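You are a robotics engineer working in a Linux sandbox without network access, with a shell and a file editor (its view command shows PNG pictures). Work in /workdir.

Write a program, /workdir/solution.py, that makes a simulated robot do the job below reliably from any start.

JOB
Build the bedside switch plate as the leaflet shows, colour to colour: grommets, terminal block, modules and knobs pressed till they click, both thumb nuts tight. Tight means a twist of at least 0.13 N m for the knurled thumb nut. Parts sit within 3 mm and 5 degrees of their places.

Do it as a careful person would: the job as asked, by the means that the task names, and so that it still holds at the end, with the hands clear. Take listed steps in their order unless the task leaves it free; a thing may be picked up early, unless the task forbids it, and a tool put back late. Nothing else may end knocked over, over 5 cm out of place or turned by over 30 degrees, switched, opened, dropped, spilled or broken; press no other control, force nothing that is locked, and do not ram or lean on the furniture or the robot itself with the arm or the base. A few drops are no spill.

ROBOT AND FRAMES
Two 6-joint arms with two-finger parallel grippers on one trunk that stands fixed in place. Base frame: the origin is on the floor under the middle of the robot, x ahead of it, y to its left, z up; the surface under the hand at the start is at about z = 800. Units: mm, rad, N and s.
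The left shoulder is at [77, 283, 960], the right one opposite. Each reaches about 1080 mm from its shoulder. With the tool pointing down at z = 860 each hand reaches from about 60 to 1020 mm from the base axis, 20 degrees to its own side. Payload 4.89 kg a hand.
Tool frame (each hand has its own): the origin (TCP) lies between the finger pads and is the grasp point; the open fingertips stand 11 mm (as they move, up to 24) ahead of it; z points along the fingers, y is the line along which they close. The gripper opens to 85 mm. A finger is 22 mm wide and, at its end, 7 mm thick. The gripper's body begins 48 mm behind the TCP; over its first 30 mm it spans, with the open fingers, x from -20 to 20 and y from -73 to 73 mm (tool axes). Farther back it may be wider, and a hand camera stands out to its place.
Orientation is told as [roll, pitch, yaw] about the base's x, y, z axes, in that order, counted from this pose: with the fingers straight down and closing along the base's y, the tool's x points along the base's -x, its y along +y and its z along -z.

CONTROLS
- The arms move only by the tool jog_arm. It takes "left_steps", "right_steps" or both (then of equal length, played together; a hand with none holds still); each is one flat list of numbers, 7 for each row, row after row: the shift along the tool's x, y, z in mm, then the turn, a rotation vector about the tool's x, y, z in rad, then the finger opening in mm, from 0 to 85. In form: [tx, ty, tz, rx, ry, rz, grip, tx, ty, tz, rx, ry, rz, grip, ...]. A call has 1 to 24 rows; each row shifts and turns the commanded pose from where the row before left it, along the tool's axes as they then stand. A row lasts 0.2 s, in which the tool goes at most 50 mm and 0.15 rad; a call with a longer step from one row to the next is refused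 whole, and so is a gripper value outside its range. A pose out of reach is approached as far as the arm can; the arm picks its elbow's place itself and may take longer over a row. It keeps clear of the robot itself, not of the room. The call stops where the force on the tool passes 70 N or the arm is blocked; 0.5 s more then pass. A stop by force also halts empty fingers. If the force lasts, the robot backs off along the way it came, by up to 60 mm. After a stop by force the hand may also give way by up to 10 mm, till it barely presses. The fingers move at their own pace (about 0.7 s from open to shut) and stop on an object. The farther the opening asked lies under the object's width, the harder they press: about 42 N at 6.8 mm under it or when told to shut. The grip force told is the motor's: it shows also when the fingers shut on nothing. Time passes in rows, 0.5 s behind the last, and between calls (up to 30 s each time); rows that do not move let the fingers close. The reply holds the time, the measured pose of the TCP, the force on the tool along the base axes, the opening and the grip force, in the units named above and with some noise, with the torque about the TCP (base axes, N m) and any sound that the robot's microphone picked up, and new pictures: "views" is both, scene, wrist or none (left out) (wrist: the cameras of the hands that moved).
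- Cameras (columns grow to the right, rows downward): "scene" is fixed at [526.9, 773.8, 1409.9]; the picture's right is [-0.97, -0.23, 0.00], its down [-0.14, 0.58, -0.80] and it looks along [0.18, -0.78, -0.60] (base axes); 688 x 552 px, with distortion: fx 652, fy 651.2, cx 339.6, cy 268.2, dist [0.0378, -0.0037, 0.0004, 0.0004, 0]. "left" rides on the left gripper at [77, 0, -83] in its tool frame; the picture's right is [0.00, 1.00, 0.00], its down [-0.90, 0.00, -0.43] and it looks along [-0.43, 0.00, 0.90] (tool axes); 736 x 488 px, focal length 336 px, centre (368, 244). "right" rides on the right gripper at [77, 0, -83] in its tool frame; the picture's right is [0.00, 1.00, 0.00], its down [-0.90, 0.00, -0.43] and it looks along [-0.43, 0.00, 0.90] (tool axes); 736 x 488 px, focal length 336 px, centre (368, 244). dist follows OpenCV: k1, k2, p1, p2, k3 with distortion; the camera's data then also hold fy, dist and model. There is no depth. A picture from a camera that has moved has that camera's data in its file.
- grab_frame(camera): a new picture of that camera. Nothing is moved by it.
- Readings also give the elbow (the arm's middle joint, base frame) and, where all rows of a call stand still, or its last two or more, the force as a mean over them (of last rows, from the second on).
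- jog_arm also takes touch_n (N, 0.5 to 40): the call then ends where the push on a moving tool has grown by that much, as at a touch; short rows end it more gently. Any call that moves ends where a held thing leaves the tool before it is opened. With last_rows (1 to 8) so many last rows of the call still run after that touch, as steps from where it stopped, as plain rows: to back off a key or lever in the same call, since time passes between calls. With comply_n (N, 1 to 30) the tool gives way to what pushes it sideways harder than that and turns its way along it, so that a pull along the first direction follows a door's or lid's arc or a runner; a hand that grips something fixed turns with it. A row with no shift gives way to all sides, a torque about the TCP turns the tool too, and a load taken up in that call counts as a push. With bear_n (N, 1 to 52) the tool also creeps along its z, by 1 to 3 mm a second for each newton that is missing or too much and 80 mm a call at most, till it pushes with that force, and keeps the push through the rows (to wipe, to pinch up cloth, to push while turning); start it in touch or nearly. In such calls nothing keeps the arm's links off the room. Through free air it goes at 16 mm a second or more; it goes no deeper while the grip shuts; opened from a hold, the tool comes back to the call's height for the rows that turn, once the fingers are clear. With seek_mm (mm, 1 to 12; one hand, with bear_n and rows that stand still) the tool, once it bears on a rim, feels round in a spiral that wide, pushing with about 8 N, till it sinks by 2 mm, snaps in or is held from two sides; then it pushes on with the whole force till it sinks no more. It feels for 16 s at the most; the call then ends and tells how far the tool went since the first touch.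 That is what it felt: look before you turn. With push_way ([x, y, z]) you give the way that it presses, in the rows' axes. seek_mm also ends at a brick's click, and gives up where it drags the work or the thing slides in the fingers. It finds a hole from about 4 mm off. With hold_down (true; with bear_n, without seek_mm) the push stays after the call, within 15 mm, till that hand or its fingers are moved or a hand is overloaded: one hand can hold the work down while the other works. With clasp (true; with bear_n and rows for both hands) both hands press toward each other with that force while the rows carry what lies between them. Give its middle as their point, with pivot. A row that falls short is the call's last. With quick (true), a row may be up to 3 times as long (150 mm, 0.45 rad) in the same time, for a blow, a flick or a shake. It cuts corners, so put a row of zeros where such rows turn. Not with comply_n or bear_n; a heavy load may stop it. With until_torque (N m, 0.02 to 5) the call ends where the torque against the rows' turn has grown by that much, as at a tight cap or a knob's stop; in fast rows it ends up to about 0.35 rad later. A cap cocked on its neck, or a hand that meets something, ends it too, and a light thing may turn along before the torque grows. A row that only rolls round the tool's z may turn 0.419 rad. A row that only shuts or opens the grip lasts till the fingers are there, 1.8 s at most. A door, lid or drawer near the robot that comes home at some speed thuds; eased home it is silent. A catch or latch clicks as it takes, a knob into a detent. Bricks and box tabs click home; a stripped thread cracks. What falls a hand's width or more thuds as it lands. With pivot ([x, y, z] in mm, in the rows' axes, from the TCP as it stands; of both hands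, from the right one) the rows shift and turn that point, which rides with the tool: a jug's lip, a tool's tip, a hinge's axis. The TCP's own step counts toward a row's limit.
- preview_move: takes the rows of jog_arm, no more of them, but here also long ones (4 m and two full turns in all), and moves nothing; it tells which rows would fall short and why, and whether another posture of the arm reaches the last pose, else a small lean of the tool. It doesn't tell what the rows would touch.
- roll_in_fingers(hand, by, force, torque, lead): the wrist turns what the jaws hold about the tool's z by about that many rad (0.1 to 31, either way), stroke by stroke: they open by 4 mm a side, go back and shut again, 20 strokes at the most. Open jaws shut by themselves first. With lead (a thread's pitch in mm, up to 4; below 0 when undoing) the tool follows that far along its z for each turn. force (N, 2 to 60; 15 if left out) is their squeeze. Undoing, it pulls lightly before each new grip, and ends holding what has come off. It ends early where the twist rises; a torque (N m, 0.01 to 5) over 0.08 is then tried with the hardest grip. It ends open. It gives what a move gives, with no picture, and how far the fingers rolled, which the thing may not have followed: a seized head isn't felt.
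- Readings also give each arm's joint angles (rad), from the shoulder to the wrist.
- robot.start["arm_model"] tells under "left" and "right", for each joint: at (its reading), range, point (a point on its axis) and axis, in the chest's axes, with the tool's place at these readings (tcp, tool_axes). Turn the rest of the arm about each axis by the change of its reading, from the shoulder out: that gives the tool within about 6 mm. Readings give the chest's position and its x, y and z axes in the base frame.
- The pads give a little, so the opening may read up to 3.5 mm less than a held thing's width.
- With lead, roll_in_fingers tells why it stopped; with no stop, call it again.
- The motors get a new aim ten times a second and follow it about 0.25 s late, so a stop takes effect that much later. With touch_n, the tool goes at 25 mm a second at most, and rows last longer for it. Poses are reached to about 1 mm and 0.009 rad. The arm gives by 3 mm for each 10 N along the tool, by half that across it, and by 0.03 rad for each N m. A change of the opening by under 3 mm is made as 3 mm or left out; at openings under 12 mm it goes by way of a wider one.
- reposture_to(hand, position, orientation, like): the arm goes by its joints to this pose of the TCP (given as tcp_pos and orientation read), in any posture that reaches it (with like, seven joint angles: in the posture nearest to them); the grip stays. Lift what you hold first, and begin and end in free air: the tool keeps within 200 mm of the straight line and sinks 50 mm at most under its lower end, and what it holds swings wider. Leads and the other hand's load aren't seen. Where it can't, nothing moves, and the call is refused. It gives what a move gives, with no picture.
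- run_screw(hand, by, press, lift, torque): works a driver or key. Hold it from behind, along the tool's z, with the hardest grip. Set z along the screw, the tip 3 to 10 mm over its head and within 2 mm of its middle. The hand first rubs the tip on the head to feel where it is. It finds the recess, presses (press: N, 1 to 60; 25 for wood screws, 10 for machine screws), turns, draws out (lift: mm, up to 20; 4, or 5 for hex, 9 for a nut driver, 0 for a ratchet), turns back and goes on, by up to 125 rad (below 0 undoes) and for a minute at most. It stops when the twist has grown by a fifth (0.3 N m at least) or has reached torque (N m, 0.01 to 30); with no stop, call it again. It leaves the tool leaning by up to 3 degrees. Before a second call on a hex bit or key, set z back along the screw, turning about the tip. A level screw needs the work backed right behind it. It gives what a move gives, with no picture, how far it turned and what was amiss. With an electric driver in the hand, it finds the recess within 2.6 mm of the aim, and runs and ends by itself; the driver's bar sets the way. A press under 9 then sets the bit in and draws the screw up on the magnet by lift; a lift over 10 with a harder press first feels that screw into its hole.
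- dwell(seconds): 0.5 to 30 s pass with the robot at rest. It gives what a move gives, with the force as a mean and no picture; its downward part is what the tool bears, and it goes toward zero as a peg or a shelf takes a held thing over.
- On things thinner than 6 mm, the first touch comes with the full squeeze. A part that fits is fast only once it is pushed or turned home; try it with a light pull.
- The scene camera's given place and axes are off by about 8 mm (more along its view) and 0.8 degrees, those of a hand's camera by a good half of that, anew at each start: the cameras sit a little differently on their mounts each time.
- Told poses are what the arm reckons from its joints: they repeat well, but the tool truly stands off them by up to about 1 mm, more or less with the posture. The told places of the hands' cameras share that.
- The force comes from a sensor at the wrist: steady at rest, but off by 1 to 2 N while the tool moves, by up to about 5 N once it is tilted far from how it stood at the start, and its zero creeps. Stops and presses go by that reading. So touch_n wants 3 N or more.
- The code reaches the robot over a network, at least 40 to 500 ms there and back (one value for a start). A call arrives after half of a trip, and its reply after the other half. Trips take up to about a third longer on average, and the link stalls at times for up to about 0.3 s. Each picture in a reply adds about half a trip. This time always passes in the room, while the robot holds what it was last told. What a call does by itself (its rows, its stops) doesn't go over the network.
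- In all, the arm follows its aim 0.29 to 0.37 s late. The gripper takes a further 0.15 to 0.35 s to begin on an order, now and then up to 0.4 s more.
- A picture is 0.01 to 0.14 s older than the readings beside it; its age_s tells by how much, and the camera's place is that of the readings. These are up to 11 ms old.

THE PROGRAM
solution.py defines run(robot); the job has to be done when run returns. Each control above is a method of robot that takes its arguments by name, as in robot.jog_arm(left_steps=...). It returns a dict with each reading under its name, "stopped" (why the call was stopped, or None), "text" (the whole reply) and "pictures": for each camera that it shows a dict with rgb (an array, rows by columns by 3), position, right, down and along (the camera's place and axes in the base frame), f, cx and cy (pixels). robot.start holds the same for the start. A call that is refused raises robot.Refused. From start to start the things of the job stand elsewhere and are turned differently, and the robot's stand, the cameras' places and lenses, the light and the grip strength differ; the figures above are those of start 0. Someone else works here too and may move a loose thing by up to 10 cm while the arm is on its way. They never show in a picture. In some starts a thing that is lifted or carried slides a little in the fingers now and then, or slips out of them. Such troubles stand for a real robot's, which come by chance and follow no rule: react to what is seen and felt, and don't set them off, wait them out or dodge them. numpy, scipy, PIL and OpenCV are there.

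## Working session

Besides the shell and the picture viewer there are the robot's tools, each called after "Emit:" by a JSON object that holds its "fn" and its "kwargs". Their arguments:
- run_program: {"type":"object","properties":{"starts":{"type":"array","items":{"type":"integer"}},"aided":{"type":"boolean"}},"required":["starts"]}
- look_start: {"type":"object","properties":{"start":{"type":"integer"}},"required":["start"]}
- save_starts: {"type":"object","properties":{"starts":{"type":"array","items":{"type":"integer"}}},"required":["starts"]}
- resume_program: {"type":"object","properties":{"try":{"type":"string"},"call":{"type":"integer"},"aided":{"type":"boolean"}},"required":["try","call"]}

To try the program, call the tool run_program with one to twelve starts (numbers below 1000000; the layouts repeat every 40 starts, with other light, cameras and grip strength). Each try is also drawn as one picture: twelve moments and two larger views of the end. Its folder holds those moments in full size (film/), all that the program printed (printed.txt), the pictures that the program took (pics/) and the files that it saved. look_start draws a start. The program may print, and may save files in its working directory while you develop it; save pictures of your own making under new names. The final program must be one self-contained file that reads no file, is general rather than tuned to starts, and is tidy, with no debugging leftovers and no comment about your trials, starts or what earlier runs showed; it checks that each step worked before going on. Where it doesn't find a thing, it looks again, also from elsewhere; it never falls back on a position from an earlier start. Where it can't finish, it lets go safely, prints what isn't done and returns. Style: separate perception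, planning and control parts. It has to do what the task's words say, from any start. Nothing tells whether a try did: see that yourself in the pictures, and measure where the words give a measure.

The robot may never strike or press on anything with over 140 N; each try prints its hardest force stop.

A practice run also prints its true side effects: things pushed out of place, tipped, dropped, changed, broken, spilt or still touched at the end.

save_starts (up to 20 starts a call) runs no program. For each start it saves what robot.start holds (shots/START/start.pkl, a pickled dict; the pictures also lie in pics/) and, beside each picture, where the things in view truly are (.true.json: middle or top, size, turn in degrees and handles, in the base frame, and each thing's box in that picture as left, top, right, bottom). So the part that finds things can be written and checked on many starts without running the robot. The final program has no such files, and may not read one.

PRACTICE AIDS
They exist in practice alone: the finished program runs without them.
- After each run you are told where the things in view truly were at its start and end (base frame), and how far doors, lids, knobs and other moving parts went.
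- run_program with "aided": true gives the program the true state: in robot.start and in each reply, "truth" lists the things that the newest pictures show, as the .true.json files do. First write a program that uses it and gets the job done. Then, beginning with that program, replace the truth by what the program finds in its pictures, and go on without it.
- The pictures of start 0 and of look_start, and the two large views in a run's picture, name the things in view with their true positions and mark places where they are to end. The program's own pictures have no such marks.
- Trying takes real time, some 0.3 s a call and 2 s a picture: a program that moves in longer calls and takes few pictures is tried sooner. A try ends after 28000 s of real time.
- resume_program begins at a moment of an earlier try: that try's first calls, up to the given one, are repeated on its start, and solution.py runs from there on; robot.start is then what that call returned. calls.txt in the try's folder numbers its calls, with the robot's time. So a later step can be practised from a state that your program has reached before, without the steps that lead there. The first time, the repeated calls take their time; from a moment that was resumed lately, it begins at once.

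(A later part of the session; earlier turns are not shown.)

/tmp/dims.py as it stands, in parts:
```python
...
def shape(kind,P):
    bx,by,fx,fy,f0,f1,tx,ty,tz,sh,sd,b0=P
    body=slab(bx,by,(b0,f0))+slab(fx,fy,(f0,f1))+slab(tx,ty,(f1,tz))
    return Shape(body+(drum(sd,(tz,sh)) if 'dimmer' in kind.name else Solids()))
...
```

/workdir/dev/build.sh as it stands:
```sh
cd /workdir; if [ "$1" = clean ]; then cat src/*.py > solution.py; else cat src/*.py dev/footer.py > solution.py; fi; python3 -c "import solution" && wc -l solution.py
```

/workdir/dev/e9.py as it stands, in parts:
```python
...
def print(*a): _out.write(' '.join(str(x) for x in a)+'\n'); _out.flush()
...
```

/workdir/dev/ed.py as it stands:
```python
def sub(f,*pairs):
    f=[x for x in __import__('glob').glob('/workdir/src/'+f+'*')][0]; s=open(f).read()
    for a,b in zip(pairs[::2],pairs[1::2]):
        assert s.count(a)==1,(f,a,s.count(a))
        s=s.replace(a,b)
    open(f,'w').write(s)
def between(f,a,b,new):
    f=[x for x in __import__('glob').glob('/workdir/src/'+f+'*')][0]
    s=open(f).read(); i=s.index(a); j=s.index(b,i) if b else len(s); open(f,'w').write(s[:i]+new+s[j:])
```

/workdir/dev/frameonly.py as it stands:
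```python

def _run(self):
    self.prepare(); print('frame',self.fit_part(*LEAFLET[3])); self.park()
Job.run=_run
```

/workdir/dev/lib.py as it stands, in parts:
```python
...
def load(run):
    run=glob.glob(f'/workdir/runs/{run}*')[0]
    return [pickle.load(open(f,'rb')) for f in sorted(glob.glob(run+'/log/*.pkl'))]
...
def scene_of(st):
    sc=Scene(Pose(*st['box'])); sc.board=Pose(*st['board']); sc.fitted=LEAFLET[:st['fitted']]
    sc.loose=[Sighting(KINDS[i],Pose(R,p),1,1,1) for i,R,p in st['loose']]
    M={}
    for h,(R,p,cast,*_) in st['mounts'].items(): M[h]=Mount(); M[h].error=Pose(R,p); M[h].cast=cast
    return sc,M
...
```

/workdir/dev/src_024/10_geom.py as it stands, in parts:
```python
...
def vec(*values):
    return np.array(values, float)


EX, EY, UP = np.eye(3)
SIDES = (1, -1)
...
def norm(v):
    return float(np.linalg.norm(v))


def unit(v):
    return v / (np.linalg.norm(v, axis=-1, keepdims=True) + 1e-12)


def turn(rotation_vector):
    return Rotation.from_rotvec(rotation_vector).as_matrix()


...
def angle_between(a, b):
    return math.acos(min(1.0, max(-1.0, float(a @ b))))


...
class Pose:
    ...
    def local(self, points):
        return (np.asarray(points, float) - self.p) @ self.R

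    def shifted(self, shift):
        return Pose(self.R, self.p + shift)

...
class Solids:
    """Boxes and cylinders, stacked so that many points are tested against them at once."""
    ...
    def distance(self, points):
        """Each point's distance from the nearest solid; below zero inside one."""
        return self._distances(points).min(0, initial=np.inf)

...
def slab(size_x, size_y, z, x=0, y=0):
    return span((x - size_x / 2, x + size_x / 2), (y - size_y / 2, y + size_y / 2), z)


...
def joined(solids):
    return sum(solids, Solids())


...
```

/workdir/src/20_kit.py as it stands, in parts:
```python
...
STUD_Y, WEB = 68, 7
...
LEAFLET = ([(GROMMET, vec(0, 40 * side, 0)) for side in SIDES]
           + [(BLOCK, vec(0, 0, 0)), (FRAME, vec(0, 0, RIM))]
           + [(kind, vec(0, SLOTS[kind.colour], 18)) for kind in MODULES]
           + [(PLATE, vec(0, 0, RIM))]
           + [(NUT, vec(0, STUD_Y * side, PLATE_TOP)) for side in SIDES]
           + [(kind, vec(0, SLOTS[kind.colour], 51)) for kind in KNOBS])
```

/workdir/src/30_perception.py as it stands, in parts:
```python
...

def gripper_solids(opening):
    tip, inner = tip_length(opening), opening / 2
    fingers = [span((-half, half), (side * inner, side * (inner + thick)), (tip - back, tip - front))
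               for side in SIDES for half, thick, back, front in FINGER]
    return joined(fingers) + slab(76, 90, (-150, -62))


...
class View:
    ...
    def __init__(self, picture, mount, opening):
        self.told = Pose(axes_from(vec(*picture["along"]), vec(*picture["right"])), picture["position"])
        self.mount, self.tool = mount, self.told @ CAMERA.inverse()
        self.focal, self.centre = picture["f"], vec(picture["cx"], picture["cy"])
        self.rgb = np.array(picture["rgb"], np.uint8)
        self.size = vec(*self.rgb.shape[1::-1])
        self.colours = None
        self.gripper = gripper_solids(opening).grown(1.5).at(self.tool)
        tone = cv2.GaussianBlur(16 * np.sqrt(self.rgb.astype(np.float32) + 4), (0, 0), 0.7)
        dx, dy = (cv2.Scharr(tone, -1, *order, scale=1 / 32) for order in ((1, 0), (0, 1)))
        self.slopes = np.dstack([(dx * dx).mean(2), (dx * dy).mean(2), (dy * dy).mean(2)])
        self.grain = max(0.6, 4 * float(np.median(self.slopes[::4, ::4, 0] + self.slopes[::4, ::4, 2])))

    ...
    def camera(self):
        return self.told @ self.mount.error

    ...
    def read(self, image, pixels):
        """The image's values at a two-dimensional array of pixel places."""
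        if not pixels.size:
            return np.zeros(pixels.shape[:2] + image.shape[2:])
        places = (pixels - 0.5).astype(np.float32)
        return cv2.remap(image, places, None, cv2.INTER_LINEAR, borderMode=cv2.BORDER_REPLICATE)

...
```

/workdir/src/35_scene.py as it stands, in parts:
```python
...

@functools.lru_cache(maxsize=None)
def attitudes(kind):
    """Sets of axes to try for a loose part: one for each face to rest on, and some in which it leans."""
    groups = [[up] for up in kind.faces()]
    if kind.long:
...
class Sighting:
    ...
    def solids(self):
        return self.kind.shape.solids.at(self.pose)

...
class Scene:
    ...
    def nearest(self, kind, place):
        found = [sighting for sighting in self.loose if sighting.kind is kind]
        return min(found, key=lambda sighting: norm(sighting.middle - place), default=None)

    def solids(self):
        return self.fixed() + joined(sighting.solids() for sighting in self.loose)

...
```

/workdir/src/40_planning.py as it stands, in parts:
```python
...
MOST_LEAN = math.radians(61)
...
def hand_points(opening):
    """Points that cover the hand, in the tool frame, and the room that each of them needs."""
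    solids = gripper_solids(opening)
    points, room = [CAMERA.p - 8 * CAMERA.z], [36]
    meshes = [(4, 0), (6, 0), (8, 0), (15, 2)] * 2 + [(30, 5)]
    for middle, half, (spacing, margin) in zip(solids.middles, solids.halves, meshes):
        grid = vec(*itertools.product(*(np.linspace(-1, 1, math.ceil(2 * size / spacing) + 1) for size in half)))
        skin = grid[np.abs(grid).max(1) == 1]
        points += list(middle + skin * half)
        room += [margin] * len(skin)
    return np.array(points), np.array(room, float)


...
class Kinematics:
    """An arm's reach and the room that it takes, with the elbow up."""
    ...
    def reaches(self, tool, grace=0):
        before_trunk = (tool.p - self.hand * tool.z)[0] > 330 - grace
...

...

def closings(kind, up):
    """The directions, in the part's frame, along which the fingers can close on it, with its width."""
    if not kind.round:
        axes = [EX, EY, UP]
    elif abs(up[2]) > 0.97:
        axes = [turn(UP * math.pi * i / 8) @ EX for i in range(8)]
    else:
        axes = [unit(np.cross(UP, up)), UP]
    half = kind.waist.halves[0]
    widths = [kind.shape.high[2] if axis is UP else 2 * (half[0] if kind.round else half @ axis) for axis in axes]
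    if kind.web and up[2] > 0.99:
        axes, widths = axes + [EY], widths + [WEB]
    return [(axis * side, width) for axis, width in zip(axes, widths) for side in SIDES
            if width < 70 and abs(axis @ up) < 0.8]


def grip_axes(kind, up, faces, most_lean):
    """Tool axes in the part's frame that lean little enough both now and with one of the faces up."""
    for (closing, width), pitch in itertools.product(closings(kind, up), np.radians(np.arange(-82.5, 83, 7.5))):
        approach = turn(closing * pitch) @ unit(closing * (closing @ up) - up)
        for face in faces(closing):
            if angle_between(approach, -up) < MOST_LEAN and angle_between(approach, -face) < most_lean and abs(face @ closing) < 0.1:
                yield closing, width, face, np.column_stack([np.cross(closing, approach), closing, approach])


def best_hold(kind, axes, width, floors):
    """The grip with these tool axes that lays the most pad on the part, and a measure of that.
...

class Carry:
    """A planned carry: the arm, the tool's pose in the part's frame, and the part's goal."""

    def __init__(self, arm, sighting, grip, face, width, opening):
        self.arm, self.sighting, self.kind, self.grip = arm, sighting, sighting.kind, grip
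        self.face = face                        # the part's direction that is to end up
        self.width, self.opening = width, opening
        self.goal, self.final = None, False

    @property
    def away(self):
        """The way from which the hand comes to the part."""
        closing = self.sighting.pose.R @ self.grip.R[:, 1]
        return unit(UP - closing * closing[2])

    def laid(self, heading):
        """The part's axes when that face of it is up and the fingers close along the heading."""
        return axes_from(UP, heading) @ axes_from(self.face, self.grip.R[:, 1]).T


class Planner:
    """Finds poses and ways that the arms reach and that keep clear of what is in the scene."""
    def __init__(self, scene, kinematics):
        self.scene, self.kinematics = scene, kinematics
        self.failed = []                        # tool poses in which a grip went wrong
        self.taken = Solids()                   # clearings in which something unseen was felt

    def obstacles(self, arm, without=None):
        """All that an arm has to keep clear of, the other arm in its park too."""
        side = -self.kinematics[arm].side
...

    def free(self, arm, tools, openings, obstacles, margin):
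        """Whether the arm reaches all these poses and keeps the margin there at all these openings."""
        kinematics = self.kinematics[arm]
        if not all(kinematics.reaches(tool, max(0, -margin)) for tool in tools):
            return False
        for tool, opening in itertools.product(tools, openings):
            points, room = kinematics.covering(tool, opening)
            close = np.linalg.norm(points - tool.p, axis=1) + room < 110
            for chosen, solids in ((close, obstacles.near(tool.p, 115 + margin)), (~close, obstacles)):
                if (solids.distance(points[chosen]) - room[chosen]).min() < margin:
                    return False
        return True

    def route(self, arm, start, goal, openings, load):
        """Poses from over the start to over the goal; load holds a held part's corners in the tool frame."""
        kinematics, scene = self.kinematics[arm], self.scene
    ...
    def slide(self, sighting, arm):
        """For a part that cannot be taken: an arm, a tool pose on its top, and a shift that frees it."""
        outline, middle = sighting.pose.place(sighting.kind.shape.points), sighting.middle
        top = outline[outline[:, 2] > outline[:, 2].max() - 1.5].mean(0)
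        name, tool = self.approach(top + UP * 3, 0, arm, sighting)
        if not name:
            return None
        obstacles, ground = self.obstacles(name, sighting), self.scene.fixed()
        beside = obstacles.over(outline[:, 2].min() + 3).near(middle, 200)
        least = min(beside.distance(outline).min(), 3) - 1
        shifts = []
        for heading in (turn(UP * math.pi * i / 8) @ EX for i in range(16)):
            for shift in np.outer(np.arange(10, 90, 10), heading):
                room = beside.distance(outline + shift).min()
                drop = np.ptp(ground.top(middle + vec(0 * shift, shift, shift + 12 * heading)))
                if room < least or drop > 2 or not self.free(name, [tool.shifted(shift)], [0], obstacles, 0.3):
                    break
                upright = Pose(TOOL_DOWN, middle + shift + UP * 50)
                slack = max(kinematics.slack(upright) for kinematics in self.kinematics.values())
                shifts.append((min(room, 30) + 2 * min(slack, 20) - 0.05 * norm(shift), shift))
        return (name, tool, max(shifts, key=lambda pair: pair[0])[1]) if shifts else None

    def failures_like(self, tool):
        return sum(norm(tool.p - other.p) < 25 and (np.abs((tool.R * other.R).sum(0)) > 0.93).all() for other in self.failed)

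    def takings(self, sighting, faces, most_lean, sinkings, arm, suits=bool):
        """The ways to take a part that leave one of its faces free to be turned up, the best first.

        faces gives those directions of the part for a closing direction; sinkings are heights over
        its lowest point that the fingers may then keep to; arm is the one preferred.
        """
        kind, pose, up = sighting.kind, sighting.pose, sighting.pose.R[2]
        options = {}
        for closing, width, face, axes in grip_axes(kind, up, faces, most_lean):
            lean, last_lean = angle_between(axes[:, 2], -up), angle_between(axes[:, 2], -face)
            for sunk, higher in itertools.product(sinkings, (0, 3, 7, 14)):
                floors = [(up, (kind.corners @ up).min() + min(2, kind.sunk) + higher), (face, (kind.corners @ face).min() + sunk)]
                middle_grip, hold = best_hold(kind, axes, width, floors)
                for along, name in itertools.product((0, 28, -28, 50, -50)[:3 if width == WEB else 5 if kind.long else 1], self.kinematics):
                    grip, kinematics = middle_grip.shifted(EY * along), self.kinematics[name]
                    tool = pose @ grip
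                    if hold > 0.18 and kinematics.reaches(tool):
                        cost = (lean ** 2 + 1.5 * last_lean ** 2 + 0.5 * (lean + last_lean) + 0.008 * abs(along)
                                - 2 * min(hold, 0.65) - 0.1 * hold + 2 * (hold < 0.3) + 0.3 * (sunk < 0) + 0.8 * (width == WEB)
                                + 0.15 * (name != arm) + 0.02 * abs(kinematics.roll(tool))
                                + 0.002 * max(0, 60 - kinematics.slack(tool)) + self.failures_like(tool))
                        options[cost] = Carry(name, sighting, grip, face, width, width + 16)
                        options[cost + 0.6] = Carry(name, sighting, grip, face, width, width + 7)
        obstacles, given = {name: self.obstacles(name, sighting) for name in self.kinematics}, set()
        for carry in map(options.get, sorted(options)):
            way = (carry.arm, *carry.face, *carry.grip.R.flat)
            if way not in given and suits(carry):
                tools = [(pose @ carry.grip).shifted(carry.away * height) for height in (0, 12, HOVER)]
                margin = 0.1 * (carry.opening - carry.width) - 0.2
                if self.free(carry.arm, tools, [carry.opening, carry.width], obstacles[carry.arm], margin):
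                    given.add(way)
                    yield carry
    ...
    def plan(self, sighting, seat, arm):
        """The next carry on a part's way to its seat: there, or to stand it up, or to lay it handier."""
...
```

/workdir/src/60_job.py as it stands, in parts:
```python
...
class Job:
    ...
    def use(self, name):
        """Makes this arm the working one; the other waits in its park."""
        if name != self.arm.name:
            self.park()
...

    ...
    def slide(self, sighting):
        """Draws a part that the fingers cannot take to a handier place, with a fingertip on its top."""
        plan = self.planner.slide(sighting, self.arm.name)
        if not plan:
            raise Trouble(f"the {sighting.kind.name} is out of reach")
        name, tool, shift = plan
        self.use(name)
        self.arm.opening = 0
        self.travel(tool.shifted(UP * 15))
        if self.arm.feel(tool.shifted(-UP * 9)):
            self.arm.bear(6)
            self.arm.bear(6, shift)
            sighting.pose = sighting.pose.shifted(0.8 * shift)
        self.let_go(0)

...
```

View /workdir/pics/m.png

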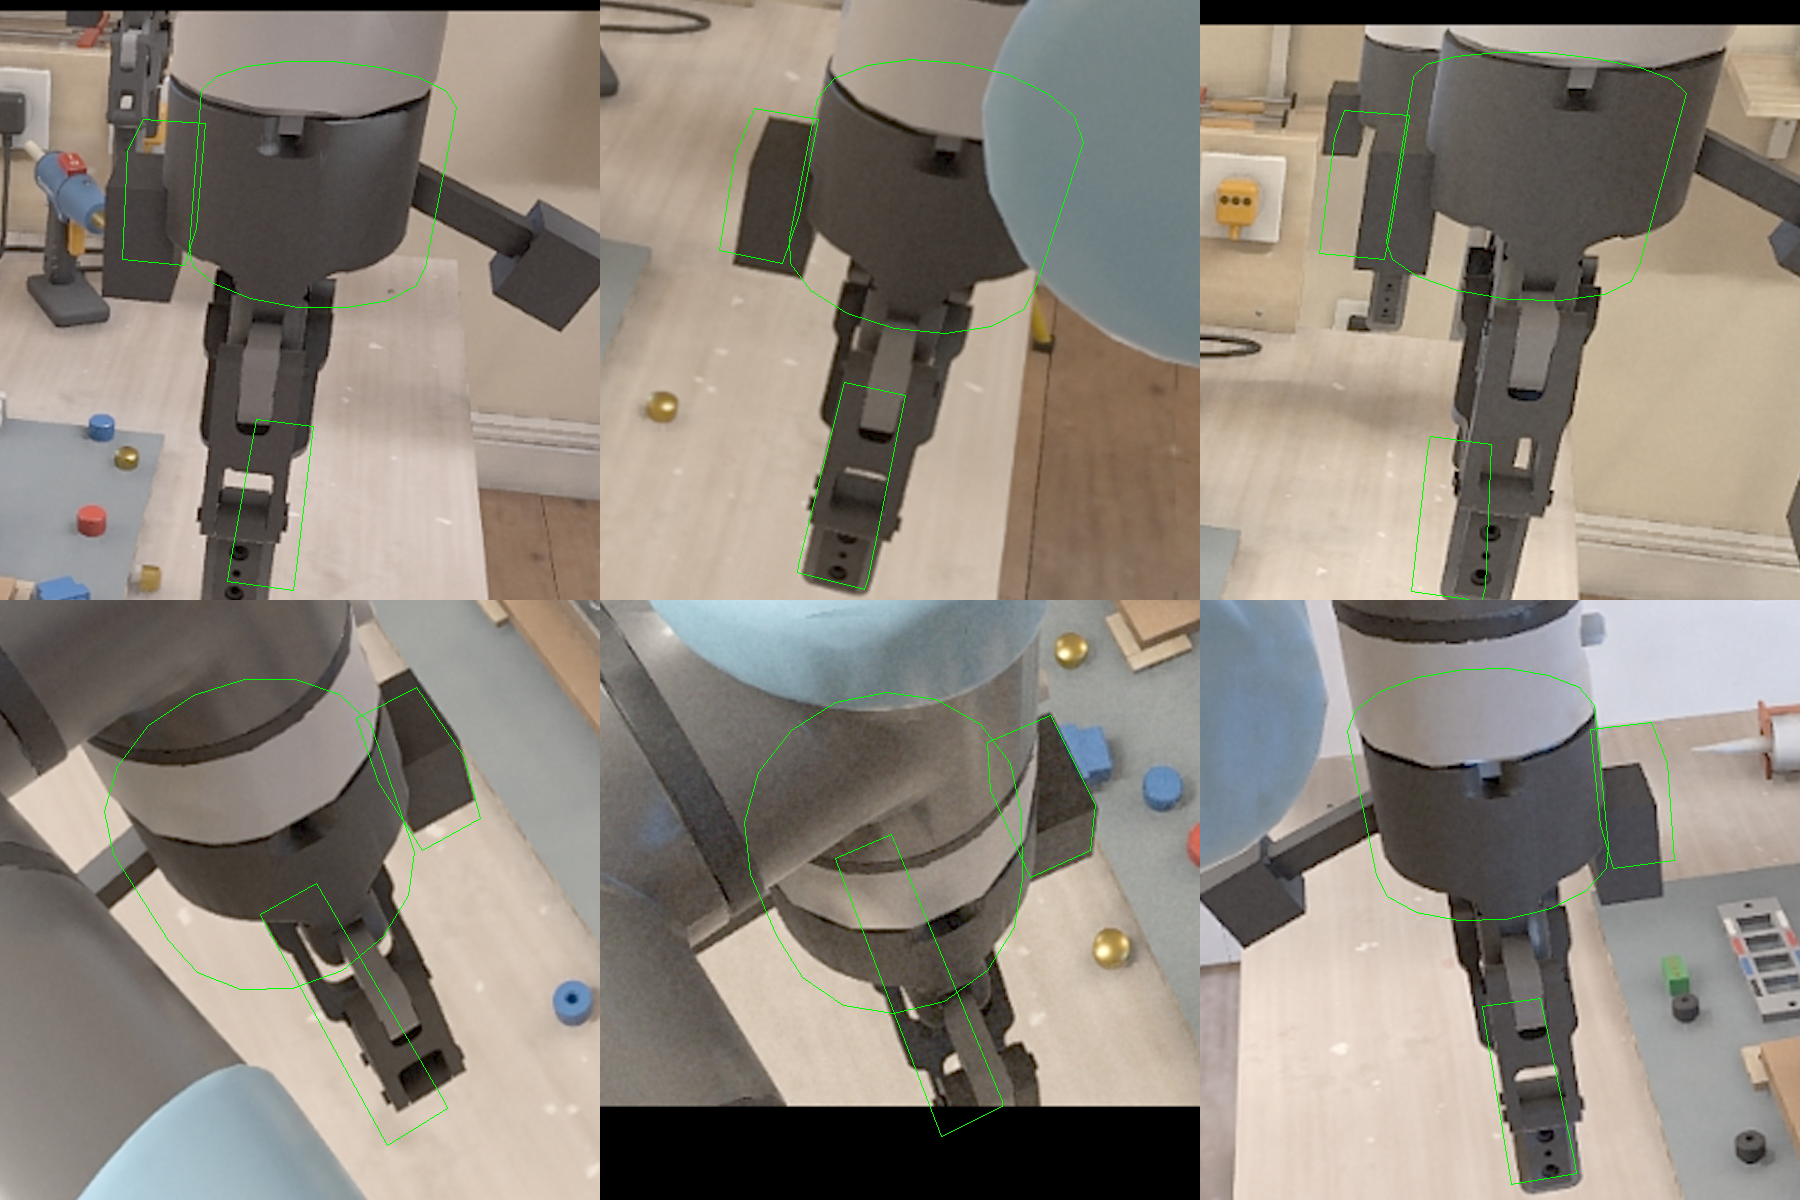

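```bash
cd /workdir; for s in 87 99 90; do echo == $s; grep -B9 -A0 "TROUBLE.*\(slipped\|twisted\)" runs/029_start$s/out.txt | cut -c1-200; done
```

```text
== 87
 281.5 #146     . L 1  [787.4, 186.7, 870.9] w 62.4   
 281.5 #147     track => (P[787.5 186.  813.6] r[   0.1    0.2 -171.3], 0.81) (0.1s)
 283.8 #148     . L 7 {'touch_n': 6} [787.6, 186.5, 836.5] w 62.4   
 284.6 #149     . L 1 {'touch_n': 6} [787.8, 186.2, 835.2] w 62.4   
 286.1 #150     . L 1  [787.7, 186.2, 835.2] w 45.9   
 287.1 #151     . L 2 {'touch_n': 12} [787.4, 186.3, 842.4] w 45.9   
 287.1 #151   INSERT Carry(left grid frame lean 0 w 46/62 -> [801. -11. 859.] lean 0 final grip [ 0.   0.2 22.5])
 288.2 #152     . L 2  [787.8, 186.2, 887.3] w 45.9   
 289.6 #153     . L 24  [789.6, 158.2, 929.3] w 37.5   | stopped in row 5 (left hand): the held thing left the tool; the commanded pose is now the measured one
 289.6 #153   TROUBLE in insert : the part slipped from the fingers
== 99
 348.8 #158     . L 1  [677.2, 335.2, 873.7] w 62.4   
 348.8 #159     track => (P[677.1 335.  812.4] r[-0.1  0.1 -6.3], 0.80) (0.1s)
 351.8 #160     . L 7 {'touch_n': 6} [677.5, 334.8, 838.5] w 62.4   
 352.9 #161     . L 1 {'touch_n': 6} [677.1, 335.1, 836.7] w 62.4   
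 355.2 #162     . L 1  [677.1, 335.1, 836.8] w 46.0   
 356.6 #163     . L 2 {'touch_n': 12} [677.1, 335.1, 844.6] w 46.0   
 356.6 #163   INSERT Carry(left grid frame lean 0 w 46/62 -> [699. 139. 858.] lean 0 final grip [ 0.   0.5 24.9])
 358.0 #164     . L 2  [677.2, 335.0, 888.8] w 46.0   
 361.3 #165     . L 12  [699.3, 140.2, 930.2] w 37.6   | stopped in row 12 (left hand): the held thing left the tool; the commanded pose is now the measured one
 361.3 #165   TROUBLE in insert : the part slipped from the fingers
--
 887.1 #417     . L 1  [814.3, 336.3, 874.3] w 63.2   
 887.1 #418     track => (P[817.4 387.5 811.7] r[ 0.1 -0.7 -2.1], 0.78) (0.1s)
 890.0 #419     . L 7 {'touch_n': 6} [815.7, 336.8, 839.7] w 63.2   
 891.2 #420     . L 1 {'touch_n': 6} [815.8, 337.7, 837.8] w 63.2   
 892.8 #421     . L 1  [816.1, 337.4, 838.3] w 56.0   
 894.4 #422     . L 3 {'touch_n': 12} [815.6, 337.4, 846.3] w 56.0   
 894.4 #422   INSERT Carry(left faceplate lean 1 w 56/63 -> [699. 140. 858.] lean 0 final grip [  0.  -49.7  27.2])
 895.8 #423     . L 2  [815.7, 337.4, 890.6] w 56.0   
 897.8 #424     . L 13  [762.2, 224.3, 932.2] w 47.6   | stopped in row 7 (left hand): the held thing left the tool; the commanded pose is now the measured one
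 897.8 #424   TROUBLE in insert : the part slipped from the fingers
--
 935.0 #439     . L 1  [807.3, 309.0, 885.4] w 72.4   
 936.2 #440     . L 1  [807.4, 309.2, 878.5] w 72.4   
 936.2 #441     track => (P[798.1 310.4 816.4] r[ 14.   -0.8 173.6], 0.78) (0.1s)
 939.1 #442     . L 7 {'touch_n': 6} [802.2, 309.9, 844.1] w 72.4   
 940.3 #443     . L 1 {'touch_n': 6} [802.6, 309.1, 842.2] w 72.4   
 942.6 #444     . L 1  [802.5, 309.5, 842.4] w 56.0   
 944.2 #445     . L 3 {'touch_n': 12} [804.2, 309.9, 850.1] w 56.0   
 944.2 #445   INSERT Carry(left faceplate lean 9 w 56/72 -> [699. 140. 858.] lean 0 final grip [ 0.   0.1 26.8])
 945.6 #446     . L 2  [803.7, 309.9, 895.0] w 50.4   
 945.6 #446   TROUBLE in insert : the part has twisted in the fingers
 945.6 #446   RECOVER
 945.6 #446     SET_ASIDE
 945.6 #446       PUT_DOWN Carry(left faceplate lean 9 w 56/72 -> [700. 382. 812.] lean 0 final grip [ 0.   0.1 26.8])
 946.2 #447         . L 8  [803.8, 309.9, 894.8] w 47.6   | stopped in row 1 (left hand): the held thing left the tool; the commanded pose is now the measured one
 946.2 #447       TROUBLE in put_down : the part slipped from the fingers
== 90
 225.7 #97      . L 1  [729.7, 274.8, 881.0] w 35.2   
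 225.7 #98      track => (P[729.6 274.6 813.6] r[ 0.   0.  -4.1], 0.75) (0.0s)
 228.4 #99      . L 7 {'touch_n': 6} [729.9, 274.9, 845.5] w 35.2   
 229.5 #100     . L 1 {'touch_n': 6} [729.8, 274.8, 844.6] w 35.2   
 231.7 #101     . L 1  [729.8, 274.8, 844.6] w 18.9   
 233.0 #102     . L 2 {'touch_n': 12} [728.8, 275.2, 851.8] w 18.9   
 233.0 #102   INSERT Carry(left grommet lean 0 w 19/35 -> [800. 100. 834.] lean 0 final grip [ 0.4 -0.4 31.7])
 234.3 #103     . L 2  [729.5, 274.9, 896.0] w 18.9   
 238.0 #104     . L 13  [800.1, 99.7, 937.8] w 11.2   | stopped in row 13 (left hand): the held thing left the tool; the commanded pose is now the measured one
 238.0 #104   TROUBLE in insert : the part slipped from the fingers
```

```bash
cd /workdir; export OMP_NUM_THREADS=1; python3 - <<'EOF'
exec(open('/workdir/dev/ed.py').read())
sub('30','''def gripper_solids(opening):
    tip, inner''','''@functools.lru_cache(maxsize=None)
def gripper_solids(opening):
    """The fingers, the palm, the wrist's flange and the block on it opposite the camera."""
    tip, inner''')
sub('30','''    return joined(fingers) + slab(76, 90, (-150, -62))
''','''    return joined(fingers) + slab(40, 90, (-80, -50)) + slab(76, 76, (-150, -78)) + slab(22, 34, (-120, -77), x=-47)
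''')
sub('30','''        self.gripper = gripper_solids(opening).grown''','''        self.gripper = gripper_solids(round(opening)).grown''')
sub('40','''    meshes = [(4, 0), (6, 0), (8, 0), (15, 2)] * 2 + [(30, 5)]
''','''    meshes = [(4, 0), (6, 0), (8, 0), (15, 2)] * 2 + [(25, 3), (20, 5), (17, 4)]
''')
sub('40','''                if (solids.distance(points[chosen]) - room[chosen]).min() < margin:
                    return False
        return True
''','''                if (solids.distance(points[chosen]) - room[chosen]).min() < margin:
                    return False
        corners = np.vstack(obstacles.corners())
        return all(gripper_solids(round(opening)).distance(tool.local(corners)).min() >= margin
                   for tool, opening in itertools.product(tools, openings))
''')
sub('40','''                    if hold > 0.18 and kinematics.reaches(tool):
''','''                    if hold > 0.18 and kinematics.reaches(tool) and self.failures_like(tool) < 2:
''')
EOF
cat /tmp/run13.sh; (time bash /tmp/run13.sh) 2>&1 | tail -30; sed -n 135,350p runs/029_start90/out.txt | grep -v "^ *[0-9.]* #[0-9]* *\. " | cut -c1-170 | head -120
```

```text
cd /workdir; (timeout 560 python3 dev/t13.py $(seq 0 2 38) > /tmp/a.txt 2>&1 &) ; timeout 560 python3 dev/t13.py $(seq 1 2 39) > /tmp/b.txt 2>&1; while pgrep -f dev/t13.py >/dev/null; do sleep 1; done; sort -n /tmp/a.txt /tmp/b.txt | sed 's/gro.:L //g; s/ter.:L //; s/gri.:L //'
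14 [800.  40.] 8s max 0.9 rocs:R R45/45 L redd:R30/60t R blud:R R53/38 R chac:L38/53 L facf:L thun:L thun:L53/38 R30/60 R redk:R bluk:R60/30 R53/38 R 
15 [900.  90.] 14s max 1.5 grog:L15/15 terb:L8/8 rocs:Sr(-57,57) R38/38 R53/38 L redd:R R45/45 L8/8 blud:R8/8 R38/53 L15/15 chac:R38/53 L15/15 facf:L30/30w L thun:L thun:R15/15 redk:L8/8 bluk:R8/7 R L53/38 L15/15 
16 [700. -10.] 9s max 2.4 rocs:L53/38 L redd:R R45/45 R blud:R chac:R30/30 R53/38 R facf:L thun:R thun:R redk:R bluk:R R53/38 R 
17 [700.  40.] 4s max 0.6 rocs:L53/38 L redd:L blud:R30/60 R chac:R30/60t R facf:L thun:R thun:R redk:R bluk:R 
18 [850. -10.] 9s max 1.9 grog:R terb:L8/8 rocs:L53/38 L redd:R23/23 R53/38 R8/8 blud:R R53/38 R chac:R R53/38 R facf:L thun:R L8/8 thun:R redk:R8/8 bluk:R 
19 [700. 140.] 6s max 2.4 rocs:L53/38 L redd:L45/45 L blud:R53/38 R chac:L L53/38 L facf:Lt thun:L thun:L redk:L bluk:L 
20 [800.  40.] 6s max 1.6 rocs:R53/38 L redd:L8/8 L38/53 L blud:R30/60 R chac:R30/60 R facf:L thun:R8/8 thun:R redk:R bluk:R 
21 [750.  90.] 24s max 16.4 terb:Lt rocs:R53/38 R redd:R R53/38 R blud:R L53/38 L chac:L L53/38 L facf:L thun:Sr(-28,11) R8/8 thun:R redk:R bluk:R 
22 [850.  40.] 9s max 1.2 grog:L8/8 rocs:R30/60 L redd:R R45/45 L blud:R8/8 R30/60 L chac:L23/23 L38/53 L8/8 facf:L thun:L thun:R redk:R L8/8 bluk:L60/30 R30/60 R8/8 
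23 [750.  40.] 7s max 0.9 rocs:R R45/45 R redd:R R53/38 R blud:R30/60 R chac:R30/60 R facf:L thun:R thun:R redk:Rt L53/38 L bluk:L 
24 [750.  90.] 11s max 2.9 rocs:Sr(-40,0) R L53/38 L redd:L L45/45 L blud:R R45/45t R chac:R30/60 R facf:L thun:R8/8 thun:R redk:R bluk:Rt R45/45 R 
25 [800. -10.] 8s max 1.3 rocs:R R38/53 R redd:R8/8 L38/53 L blud:R R45/45 R chac:R R30/60 R facf:L8/8 thun:L thun:R redk:R bluk:R 
26 [800. 140.] 6s max 1.6 rocs:R R38/53 L redd:L53/38 L blud:L53/38 L chac:L L45/45 L facf:L thun:L thun:L redk:L bluk:L 
27 [800. -10.] 5s max 1.1 rocs:R38/53 R redd:R53/38 R blud:R53/38 R chac:L30/30 L30/60 L facf:L thun:L thun:R redk:R bluk:R 
28 [700.  40.] 7s max 2.3 terb:L8/8 rocs:R R53/38 R redd:R38/53 R blud:R R45/45 R chac:R45/45 R facf:L thun:R thun:R redk:R bluk:R 
29 [700.  90.] 10s max 1.8 rocs:R53/38t R redd:R L53/38 L blud:R L53/38 L chac:L L45/45 L facf:L thun:L thun:L L60/30 L redk:L38/38t L45/45 L bluk:L 
30 [750.  90.] 10s max 2.6 rocs:L8/8 R45/45 R redd:L8/8t L30/60 L blud:R53/38 R chac:R L45/45 L facf:L thun:R8/8 thun:R redk:R bluk:R 
31 [850. -60.] 9s max 2.2 grog:R grog:R8/8 terb:R grif:R23/23tw rocs:R53/38 R redd:R38/53 R blud:R R53/38 R chac:R R53/38 R facf:L8/8 thun:R8/8 thun:R redk:R bluk:R15/15t R38/53 R 
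32 [800.  90.] 6s max 1.0 rocs:R R45/45 L redd:R53/38t L blud:R30/30t R45/45 L chac:L53/38 L facf:L thun:L thun:L redk:L bluk:R 
33 [750.  90.] 7s max 1.4 rocs:R R53/38 R redd:Lt L53/38 L blud:R R53/38 R chac:L45/45t L facf:L thun:L thun:L redk:L bluk:R 
34 [800. -10.] 8s max 2.2 rocs:R38/53 R redd:L30/60 L blud:R R45/45 R chac:Rt R53/38 R facf:L thun:L thun:L redk:L bluk:R 
35 [800.  40.] 5s max 0.9 rocs:R23/23t R45/45 L redd:L53/38 L blud:R R53/38 R chac:L30/60t L facf:L thun:R8/8 thun:R redk:R bluk:R 
36 [600. 140.] 37s max 28.9 rocs:L L38/53 L redd:L L45/45 L blud:L53/38 L chac:L L30/60 L facf:L thun:Sr(-30,0) R thun:R redk:R bluk:R 
37 [800.  90.] 6s max 1.3 rocs:R60/30t redd:L blud:R R30/60 L chac:L38/53 L facf:L thun:L L30/60 L thun:L redk:R8/8 bluk:R 
38 [850.  40.] 9s max 1.5 grog:L8/8 rocs:R R45/45 L redd:R L blud:R53/38t L chac:R30/30 R53/38 L8/8 facf:L thun:R L thun:R redk:R L bluk:R8/8 
39 [800. 140.] 6s max 1.5 rocs:R8/8 R30/60 L redd:L8/8 R45/45 L blud:R38/53 L chac:L R30/60 L facf:L thun:L thun:L redk:L bluk:L 

real	3m10.311s
user	2m19.822s
sys	0m31.578s
 233.0 #102   INSERT Carry(left grommet lean 0 w 19/35 -> [800. 100. 834.] lean 0 final grip [ 0.4 -0.4 31.7])
 238.0 #104   TROUBLE in insert : the part slipped from the fingers
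 238.0 #104   RECOVER
 238.0 #104     LET_GO 23.00
 241.6 #107   SECURE grommet [  0. -40.   0.]
 241.6 #107     SEE_SEATED grommet [  0. -40.   0.]
 249.0 #112       track => (P[801.5 140.1 834. ] r[ 0.2 -0.2 -0.1], 0.75) (0.2s)
 249.0 #112   secure => False 
 249.0 #112   LOCATE grommet [  0. -40.   0.] 0.66
 267.1 #119     update => None (1.2s)
 267.1 #119     plan => Carry(left grommet lean 16 w 19/35 -> [716. -10. 828.] lean 5  grip [  2.4  -5.7 -15.5]) (2.3s)
 267.1 #119     INSPECT grommet        [816. 116. 844.] sc 1.02 e 0.63 f 0.78 tilt 168 (167) d [ 0.4 -0.6  0.8] 
 276.8 #123       update => None (0.6s)
 276.8 #123           grommet        [816. 116. 844.] sc 1.01 e 0.62 f 0.78 tilt 168 (167) d [ 0.3 -0.6  0.9] 
 276.8 #123     inspect => grommet        [816. 116. 844.] sc 1.01 e 0.62 f 0.78 tilt 168 (167) d [ 0.3 -0.6  0.9]  
 276.8 #123   locate => grommet        [816. 116. 844.] sc 1.01 e 0.62 f 0.78 tilt 168 (167) d [ 0.3 -0.6  0.9]  
 276.8 #123   plan => None (4.4s)
 276.8 #123   SLIDE grommet        [816. 116. 844.] sc 1.01 e 0.62 f 0.78 tilt 168 (167) d [ 0.3 -0.6  0.9] 
 297.8 #130     LET_GO 0
 301.3 #133   LOCATE grommet [  0. -40.   0.] 0.66
 301.3 #133     plan => Carry(left grommet lean 45 w 19/26 -> [722.  -4. 825.] lean 34  grip [  5.6 -13.4 -12.5]) (1.1s)
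 301.3 #133     INSPECT grommet        [805. 128. 844.] sc 1.01 e 0.62 f 0.78 tilt 168 (167) d [-11.   10.8   0.9] BAD
 308.1 #137       update => None (0.6s)
 308.1 #137           grommet        [816. 119. 844.] sc 1.04 e 0.65 f 0.79 tilt 166 (166) d [ 0.6 -0.3  1.2] 
 308.1 #137     inspect => grommet        [816. 119. 844.] sc 1.04 e 0.65 f 0.79 tilt 166 (166) d [ 0.6 -0.3  1.2]  
 308.1 #137   locate => grommet        [816. 119. 844.] sc 1.04 e 0.65 f 0.79 tilt 166 (166) d [ 0.6 -0.3  1.2]  
 308.1 #137   plan => None (0.9s)
 308.1 #137   SLIDE grommet        [816. 119. 844.] sc 1.04 e 0.65 f 0.79 tilt 166 (166) d [ 0.6 -0.3  1.2] 
 324.4 #144     LET_GO 0
 328.0 #147   LOCATE grommet [  0. -40.   0.] 0.66
 328.0 #147     plan => Carry(left grommet lean 15 w 19/35 -> [711. 285. 824.] lean 61  grip [ -2.6 -10.8 -11.1]) (0.6s)
 328.0 #147     INSPECT grommet        [804. 130. 844.] sc 1.04 e 0.65 f 0.79 tilt 166 (166) d [-10.7  11.    1.2] BAD
 334.9 #151       update => None (0.7s)
 334.9 #151           grommet        [816. 119. 844.] sc 1.04 e 0.66 f 0.76 tilt 166 (166) d [ 1.2 -0.6  1.2] 
 334.9 #151     inspect => grommet        [816. 119. 844.] sc 1.04 e 0.66 f 0.76 tilt 166 (166) d [ 1.2 -0.6  1.2]  
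 334.9 #151   locate => grommet        [816. 119. 844.] sc 1.04 e 0.66 f 0.76 tilt 166 (166) d [ 1.2 -0.6  1.2]  
 334.9 #151   plan => None (1.0s)
 334.9 #151   SLIDE grommet        [816. 119. 844.] sc 1.04 e 0.66 f 0.76 tilt 166 (166) d [ 1.2 -0.6  1.2] 
 351.5 #158     LET_GO 0
 355.0 #161   LOCATE grommet [  0. -40.   0.] 0.66
 355.0 #161     plan => Carry(left grommet lean 15 w 19/35 -> [717. 298. 825.] lean 61  grip [-3.3 -9.4 -8.3]) (0.5s)
 355.0 #161     INSPECT grommet        [805. 131. 844.] sc 1.04 e 0.66 f 0.76 tilt 166 (166) d [-10.1  10.7   1.2] BAD
 361.2 #165       update => None (0.7s)
 361.2 #165           grommet        [815. 121. 844.] sc 1.05 e 0.67 f 0.77 tilt 164 (164) d [ 1.4 -0.4  0.9] 
 361.2 #165     inspect => grommet        [815. 121. 844.] sc 1.05 e 0.67 f 0.77 tilt 164 (164) d [ 1.4 -0.4  0.9]  
 361.2 #165   locate => grommet        [815. 121. 844.] sc 1.05 e 0.67 f 0.77 tilt 164 (164) d [ 1.4 -0.4  0.9]  
 361.2 #165   plan => None (1.1s)
 361.2 #165   SLIDE grommet        [815. 121. 844.] sc 1.05 e 0.67 f 0.77 tilt 164 (164) d [ 1.4 -0.4  0.9] 
 378.0 #172     LET_GO 0
 381.6 #175   LOCATE grommet [  0. -40.   0.] 0.66
 381.6 #175     plan => Carry(left grommet lean 23 w 19/35 -> [710.  -4. 824.] lean 52  grip [ -4.4 -12.4 -10.5]) (0.6s)
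 381.6 #175     INSPECT grommet        [804. 132. 844.] sc 1.05 e 0.67 f 0.77 tilt 164 (164) d [-9.9 10.9  0.9] BAD
 387.8 #179       update => None (0.7s)
 387.8 #179           grommet        [815. 123. 844.] sc 1.03 e 0.64 f 0.79 tilt 164 (164) d [1.3 0.  1.1] 
 387.8 #179     inspect => grommet        [815. 123. 844.] sc 1.03 e 0.64 f 0.79 tilt 164 (164) d [1.3 0.  1.1]  
 387.8 #179   locate => grommet        [815. 123. 844.] sc 1.03 e 0.64 f 0.79 tilt 164 (164) d [1.3 0.  1.1]  
 387.8 #179   plan => Carry(left grommet lean 15 w 19/26 -> [717. 298. 822.] lean 59  grip [ -7.8 -12.4 -10.2]) (0.6s)
 387.8 #179   PICK_UP Carry(left grommet lean 15 w 19/26 -> [717. 298. 822.] lean 59  grip [ -7.8 -12.4 -10.2])
 392.2 #182     track => (P[817.7 122.8 851.8] r[-152.6  -76.4   20.1], 0.56) (0.0s)
 399.8 #186   PUT_DOWN Carry(left grommet lean 15 w 19/26 -> [717. 298. 822.] lean 59  grip [ -7.6 -12.2 -10.4])
 413.7 #191     LET_GO 35.00
 416.4 #193   LOCATE grommet [  0. -40.   0.] 0.66
 416.4 #193     plan => Carry(left grommet lean 53 w 19/35 -> [717. 290. 815.] lean 37  grip [ -8.6 -13.8  24.1]) (0.2s)
 416.4 #193     INSPECT grommet        [717. 290. 822.] sc 1.00 e 1.00 f 1.00 tilt  90 (  0) d [-83.4 108.8 -19.2] BAD
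 425.8 #198       update => None (0.7s)
 425.8 #198           grommet        [720. 291. 822.] sc 1.10 e 0.64 f 0.85 tilt  90 ( 90) d [ 1.2 -0.4  0.4] 
 425.8 #198     inspect => grommet        [720. 291. 822.] sc 1.10 e 0.64 f 0.85 tilt  90 ( 90) d [ 1.2 -0.4  0.4]  
 425.8 #198   locate => grommet        [720. 291. 822.] sc 1.10 e 0.64 f 0.85 tilt  90 ( 90) d [ 1.2 -0.4  0.4]  
 425.8 #198   plan => Carry(left grommet lean 38 w 19/35 -> [717. 290. 815.] lean 53  grip [18.3  0.4 21.7]) (0.3s)
 425.8 #198   PICK_UP Carry(left grommet lean 38 w 19/35 -> [717. 290. 815.] lean 53  grip [18.3  0.4 21.7])
 436.2 #202     track => (P[719.4 298.7 822.4] r[ 71.8 -67.2  70.1], 0.72) (0.0s)
 443.5 #206   PUT_DOWN Carry(left grommet lean 38 w 19/35 -> [717. 290. 815.] lean 53  grip [18.6  0.4 22.1])
 455.7 #211     LET_GO 35.00
 458.6 #213   LOCATE grommet [  0. -40.   0.] 0.66
 458.6 #213     plan => Carry(left grommet lean 0 w 19/35 -> [801. 100. 834.] lean 0 final grip [ 0.  -0.  31.5]) (0.1s)
 458.6 #213     INSPECT grommet        [717. 290. 820.] sc 1.00 e 1.00 f 1.00 tilt   0 ( 90) d [-2.4 -0.8 -1.5] BAD
 467.6 #218       update => None (0.8s)
 467.6 #218           grommet        [717. 291. 821.] sc 1.25 e 0.72 f 0.87 tilt   0 (  0) d [ 0.5 -0.4  1.4] 
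 467.6 #218     inspect => grommet        [717. 291. 821.] sc 1.25 e 0.72 f 0.87 tilt   0 (  0) d [ 0.5 -0.4  1.4]  
 467.6 #218   locate => grommet        [717. 291. 821.] sc 1.25 e 0.72 f 0.87 tilt   0 (  0) d [ 0.5 -0.4  1.4]  
 467.6 #218   plan => Carry(left grommet lean 0 w 19/35 -> [801. 100. 834.] lean 0 final grip [ 0.   0.  31.5]) (0.1s)
 467.6 #218   PICK_UP Carry(left grommet lean 0 w 19/35 -> [801. 100. 834.] lean 0 final grip [ 0.   0.  31.5])
 471.9 #221     track => (P[716.6 290.4 813.4] r[  0.   -0.  -89.3], 0.75) (0.0s)
 479.0 #225   INSERT Carry(left grommet lean 0 w 19/35 -> [801. 100. 834.] lean 0 final grip [ 0.   0.4 32.1])
 484.6 #227     LINE_UP Carry(left grommet lean 0 w 19/35 -> [801. 100. 834.] lean 0 final grip [ 0.   0.4 32.1]) P[ -0. -40.   0.] r[0.1 0.1 0. ]
 484.6 #228       track => (P[800.8 101.2 905.9] r[ 0.   0.2 -0.6], 0.51) (0.0s)
 484.6 #228       track => (P[801.1 140.8 834. ] r[-0.   0.  -0.1], 0.75) (0.1s)
 486.4 #229     line_up => P[801.  100.8 834. ] r[ 0.1  0.1 -0.1] 
 486.4 #229        grip P[-0.1 -0.1 32.1] r[-127.3  127.3   -0. ] box P[801.1 140.8 834. ] r[-0.1 -0.1 -0.1] [([800.0, 141.0, 851.0], 0)]
 489.8 #230     LINE_UP Carry(left grommet lean 0 w 19/35 -> [801. 100. 834.] lean 0 final grip [-0.1 -0.1 32.1]) P[ -0. -40.   0.] r[0.1 0.1 0. ]
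 489.8 #231       track => (P[801.1 101.3 844. ] r[ 0.   0.2 -0.1], 0.48) (0.0s)
 489.8 #231       track => (P[801.3 141.  834.1] r[ 0.  -0.1 -0.1], 0.66) (0.1s)
 491.5 #232     line_up => P[801.2 101.  834.1] r[ 0.1 -0.  -0.1] 
 491.5 #232        grip P[ 0.  -0.1 32.1] r[-127.3  127.3   -0. ] box P[801.3 141.  834. ] r[-0.1 -0.1 -0.1] [([800.0, 141.0, 851.0], 0)]
 491.5 #232     ENTER Carry(left grommet lean 0 w 19/35 -> [801. 100. 834.] lean 0 final grip [-0.1  0.  32.1]) P[801.2 101.  834.1] r[ 0.1 -0.  -0.1] 0
 493.4 #233     enter => True 
 496.7 #235     LET_GO 23.00
 500.4 #238   insert => True 
 500.4 #238 fit_part => True 
 500.4 #238 STEP grommet True
```

```bash
cd /workdir; export OMP_NUM_THREADS=1; python3 - <<'EOF'
exec(open('/workdir/dev/ed.py').read())
between('40','''def closings(kind, up):''','''def grip_axes(''','''def closings(kind, up):
    """The directions, in the part's frame, along which the fingers can close on it, with its width."""
    if kind.round:
        level = unit(np.cross(UP, up + 1e-3 * EY))
        axes = [turn(UP * math.pi * i / 8) @ level for i in range(8)] if abs(up[2]) > 0.85 else [level, UP]
    else:
        axes = [EX, EY, UP]
    half = kind.waist.halves[0]
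    widths = [kind.shape.high[2] if axis is UP else 2 * (half[0] if kind.round else half @ axis) for axis in axes]
    if kind.web and up[2] > 0.99:
        axes, widths = axes + [EY], widths + [WEB]
    return [(axis * side, width) for axis, width in zip(axes, widths) for side in SIDES
            if width < 70 and abs(axis @ up) < 0.8]


''')
sub('40','''            if angle_between(approach, -up) < MOST_LEAN and angle_between(approach, -face) < most_lean and abs(face @ closing) < 0.1:
                yield closing, width, face, np.column_stack([np.cross(closing, approach), closing, approach])
''','''            leans = angle_between(approach, -up), angle_between(approach, -face)
            if leans[0] < MOST_LEAN and leans[1] < most_lean and abs(face @ closing) < 0.1:
                yield np.column_stack([np.cross(closing, approach), closing, approach]), width, face, leans
''')
sub('40','''    """Tool axes in the part's frame that lean little enough both now and with one of the faces up."""
''','''    """Tool axes, in the part's frame, that lean little enough both now and with one of the faces up.

    Each comes with the part's width between the fingers, that face, and the two leans.
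    """
''')
sub('40','''class Carry:
''','''def grips(kind, up, faces, most_lean, sinkings):
    """Grips on a part, each with its cost, the face that it leaves free to be turned up, and the width.

    faces gives those directions of the part for a closing direction; sinkings are heights over
    its lowest point that the fingers may then keep to.
    """
    for axes, width, face, (lean, last_lean) in grip_axes(kind, up, faces, most_lean):
        if kind.long:
            shifts = [(EY * y, 0.008 * abs(y)) for y in (0, 28, -28, 50, -50)[:3 if width == WEB else 5]]
        else:
            shifts = [(axes[:, 0] * x, 0.25 * abs(x)) for x in (0, 4, -4, 7, -7)[:5 if lean < 0.3 else 1]]
        for sunk, higher in itertools.product(sinkings, (0, 3, 7, 14)):
            floors = [(up, min(2, kind.sunk) + higher), (face, sunk)]
            grip, hold = best_hold(kind, axes, width, [(way, min(kind.corners @ way) + over) for way, over in floors])
            cost = (lean ** 2 + 1.5 * last_lean ** 2 + 0.5 * (lean + last_lean) + 0.8 * (width == WEB)
                    - 2 * min(hold, 0.65) - 0.1 * hold + 2 * (hold < 0.3) + 0.3 * (sunk < 0))
            if hold > 0.18:
                yield from ((cost + extra, grip.shifted(shift), face, width) for shift, extra in shifts)


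class Carry:
''')
between('40','''    def failures_like(self, tool):''','''        obstacles, given = {''','''    def failures_like(self, tool):
        return sum(norm(tool.p - other.p) < 25 and (np.abs((tool.R * other.R).sum(0)) > 0.93).all()
                   for other in self.failed)

    def takings(self, sighting, faces, most_lean, sinkings, arm, suits=bool):
        """The carries that begin with a free grip on the part, the best first; arm is the one preferred."""
        pose, options = sighting.pose, {}
        for cost, grip, face, width in grips(sighting.kind, pose.R[2], faces, most_lean, sinkings):
            tool = pose @ grip
            failures = self.failures_like(tool)
            for name, kinematics in self.kinematics.items():
                slack, roll = kinematics.slack(tool), abs(kinematics.roll(tool))
                if failures < 2 and slack > 0 and roll < kinematics.roll_limit:
                    total = cost + failures + 0.15 * (name != arm) + 0.02 * roll + 0.002 * max(0, 60 - slack)
                    options[total] = Carry(name, sighting, grip, face, width, width + 16)
                    options[total + 0.6] = Carry(name, sighting, grip, face, width, width + 7)
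''')
EOF
cat > dev/t33.py <<'EOF'
exec(open('/workdir/dev/lib.py').read())
st=pickle.load(open('/workdir/shots/10/start.pkl','rb'))
K={h:Kinematics(st['arm_model'][h],vec(*st['chest position'])) for h in ('left','right')}
for n in (123,137,151,165):
    f=[f for f in sorted(glob.glob('/workdir/runs/029_start90/log/state*')) if int(f[-7:-3])<=n][-1]
    sc,M=scene_of(pickle.load(open(f,'rb'))); kind,seat=LEAFLET[1]; s=sc.nearest(kind,sc.box.p)
    t0=time.time(); c=Planner(sc,K).plan(s,seat,'left')
    print(n,sc.box.local(s.middle),'| plan %.1fs'%(time.time()-t0),c and (c.arm,c.final,round(math.degrees(angle_between((s.pose@c.grip).z,-UP))),c.width,c.opening,c.grip.p.round(1),c.face))
EOF
python3 dev/t33.py
```

```text
123 [ 14.89 -23.64   9.86] | plan 10.6s None
137 [ 14.21 -21.43  10.16] | plan 2.0s ('left', False, 15, np.float64(19.0), np.float64(26.0), array([ -4.9, -19.7,  -7. ]), array([-0.24, -0.97,  0.  ]))
151 [ 14.82 -20.72  10.14] | plan 9.6s ('left', False, 8, np.float64(19.0), np.float64(26.0), array([ -6.3, -17.7, -13.4]), array([-0., -0., -1.]))
165 [ 14.01 -19.45   9.88] | plan 7.1s ('left', False, 8, np.float64(19.0), np.float64(26.0), array([ -5.8, -16.3,  -9.1]), array([-0., -0., -1.]))
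```

```bash
cd /workdir; export OMP_NUM_THREADS=1; python3 - <<'EOF'
exec(open('/workdir/dev/ed.py').read())
sub('40','''        self.taken = Solids() ''','''        self.slides = []                        # from where and by what shift parts were to be slid
        self.taken = Solids() ''')
sub('40','''        shifts = []
        for heading in (turn(UP * math.pi * i / 8) @ EX for i in range(16)):
''','''        in_vain = [unit(shift) for start, shift in self.slides if norm(start - middle) < 8]
        shifts = []
        for heading in (turn(UP * math.pi * i / 8) @ EX for i in range(16)):
            tries = sum(heading @ other > 0.75 for other in in_vain)
''')
sub('40','''- 0.05 * norm(shift), shift))''','''- 0.05 * norm(shift) - 30 * tries, shift))''')
sub('60','''        name, tool, shift = plan
        self.use(name)
''','''        name, tool, shift = plan
        self.planner.slides.append((sighting.middle, shift))
        self.use(name)
''')
s=open('/workdir/dev/frameonly.py').read()
EOF
(echo "P_FINAL,P_STAGE,DROPS=1,0,3"; cat dev/inject.py dev/frameonly.py) > dev/hook.py; bash dev/build.sh
```

```text
2112 solution.py
```

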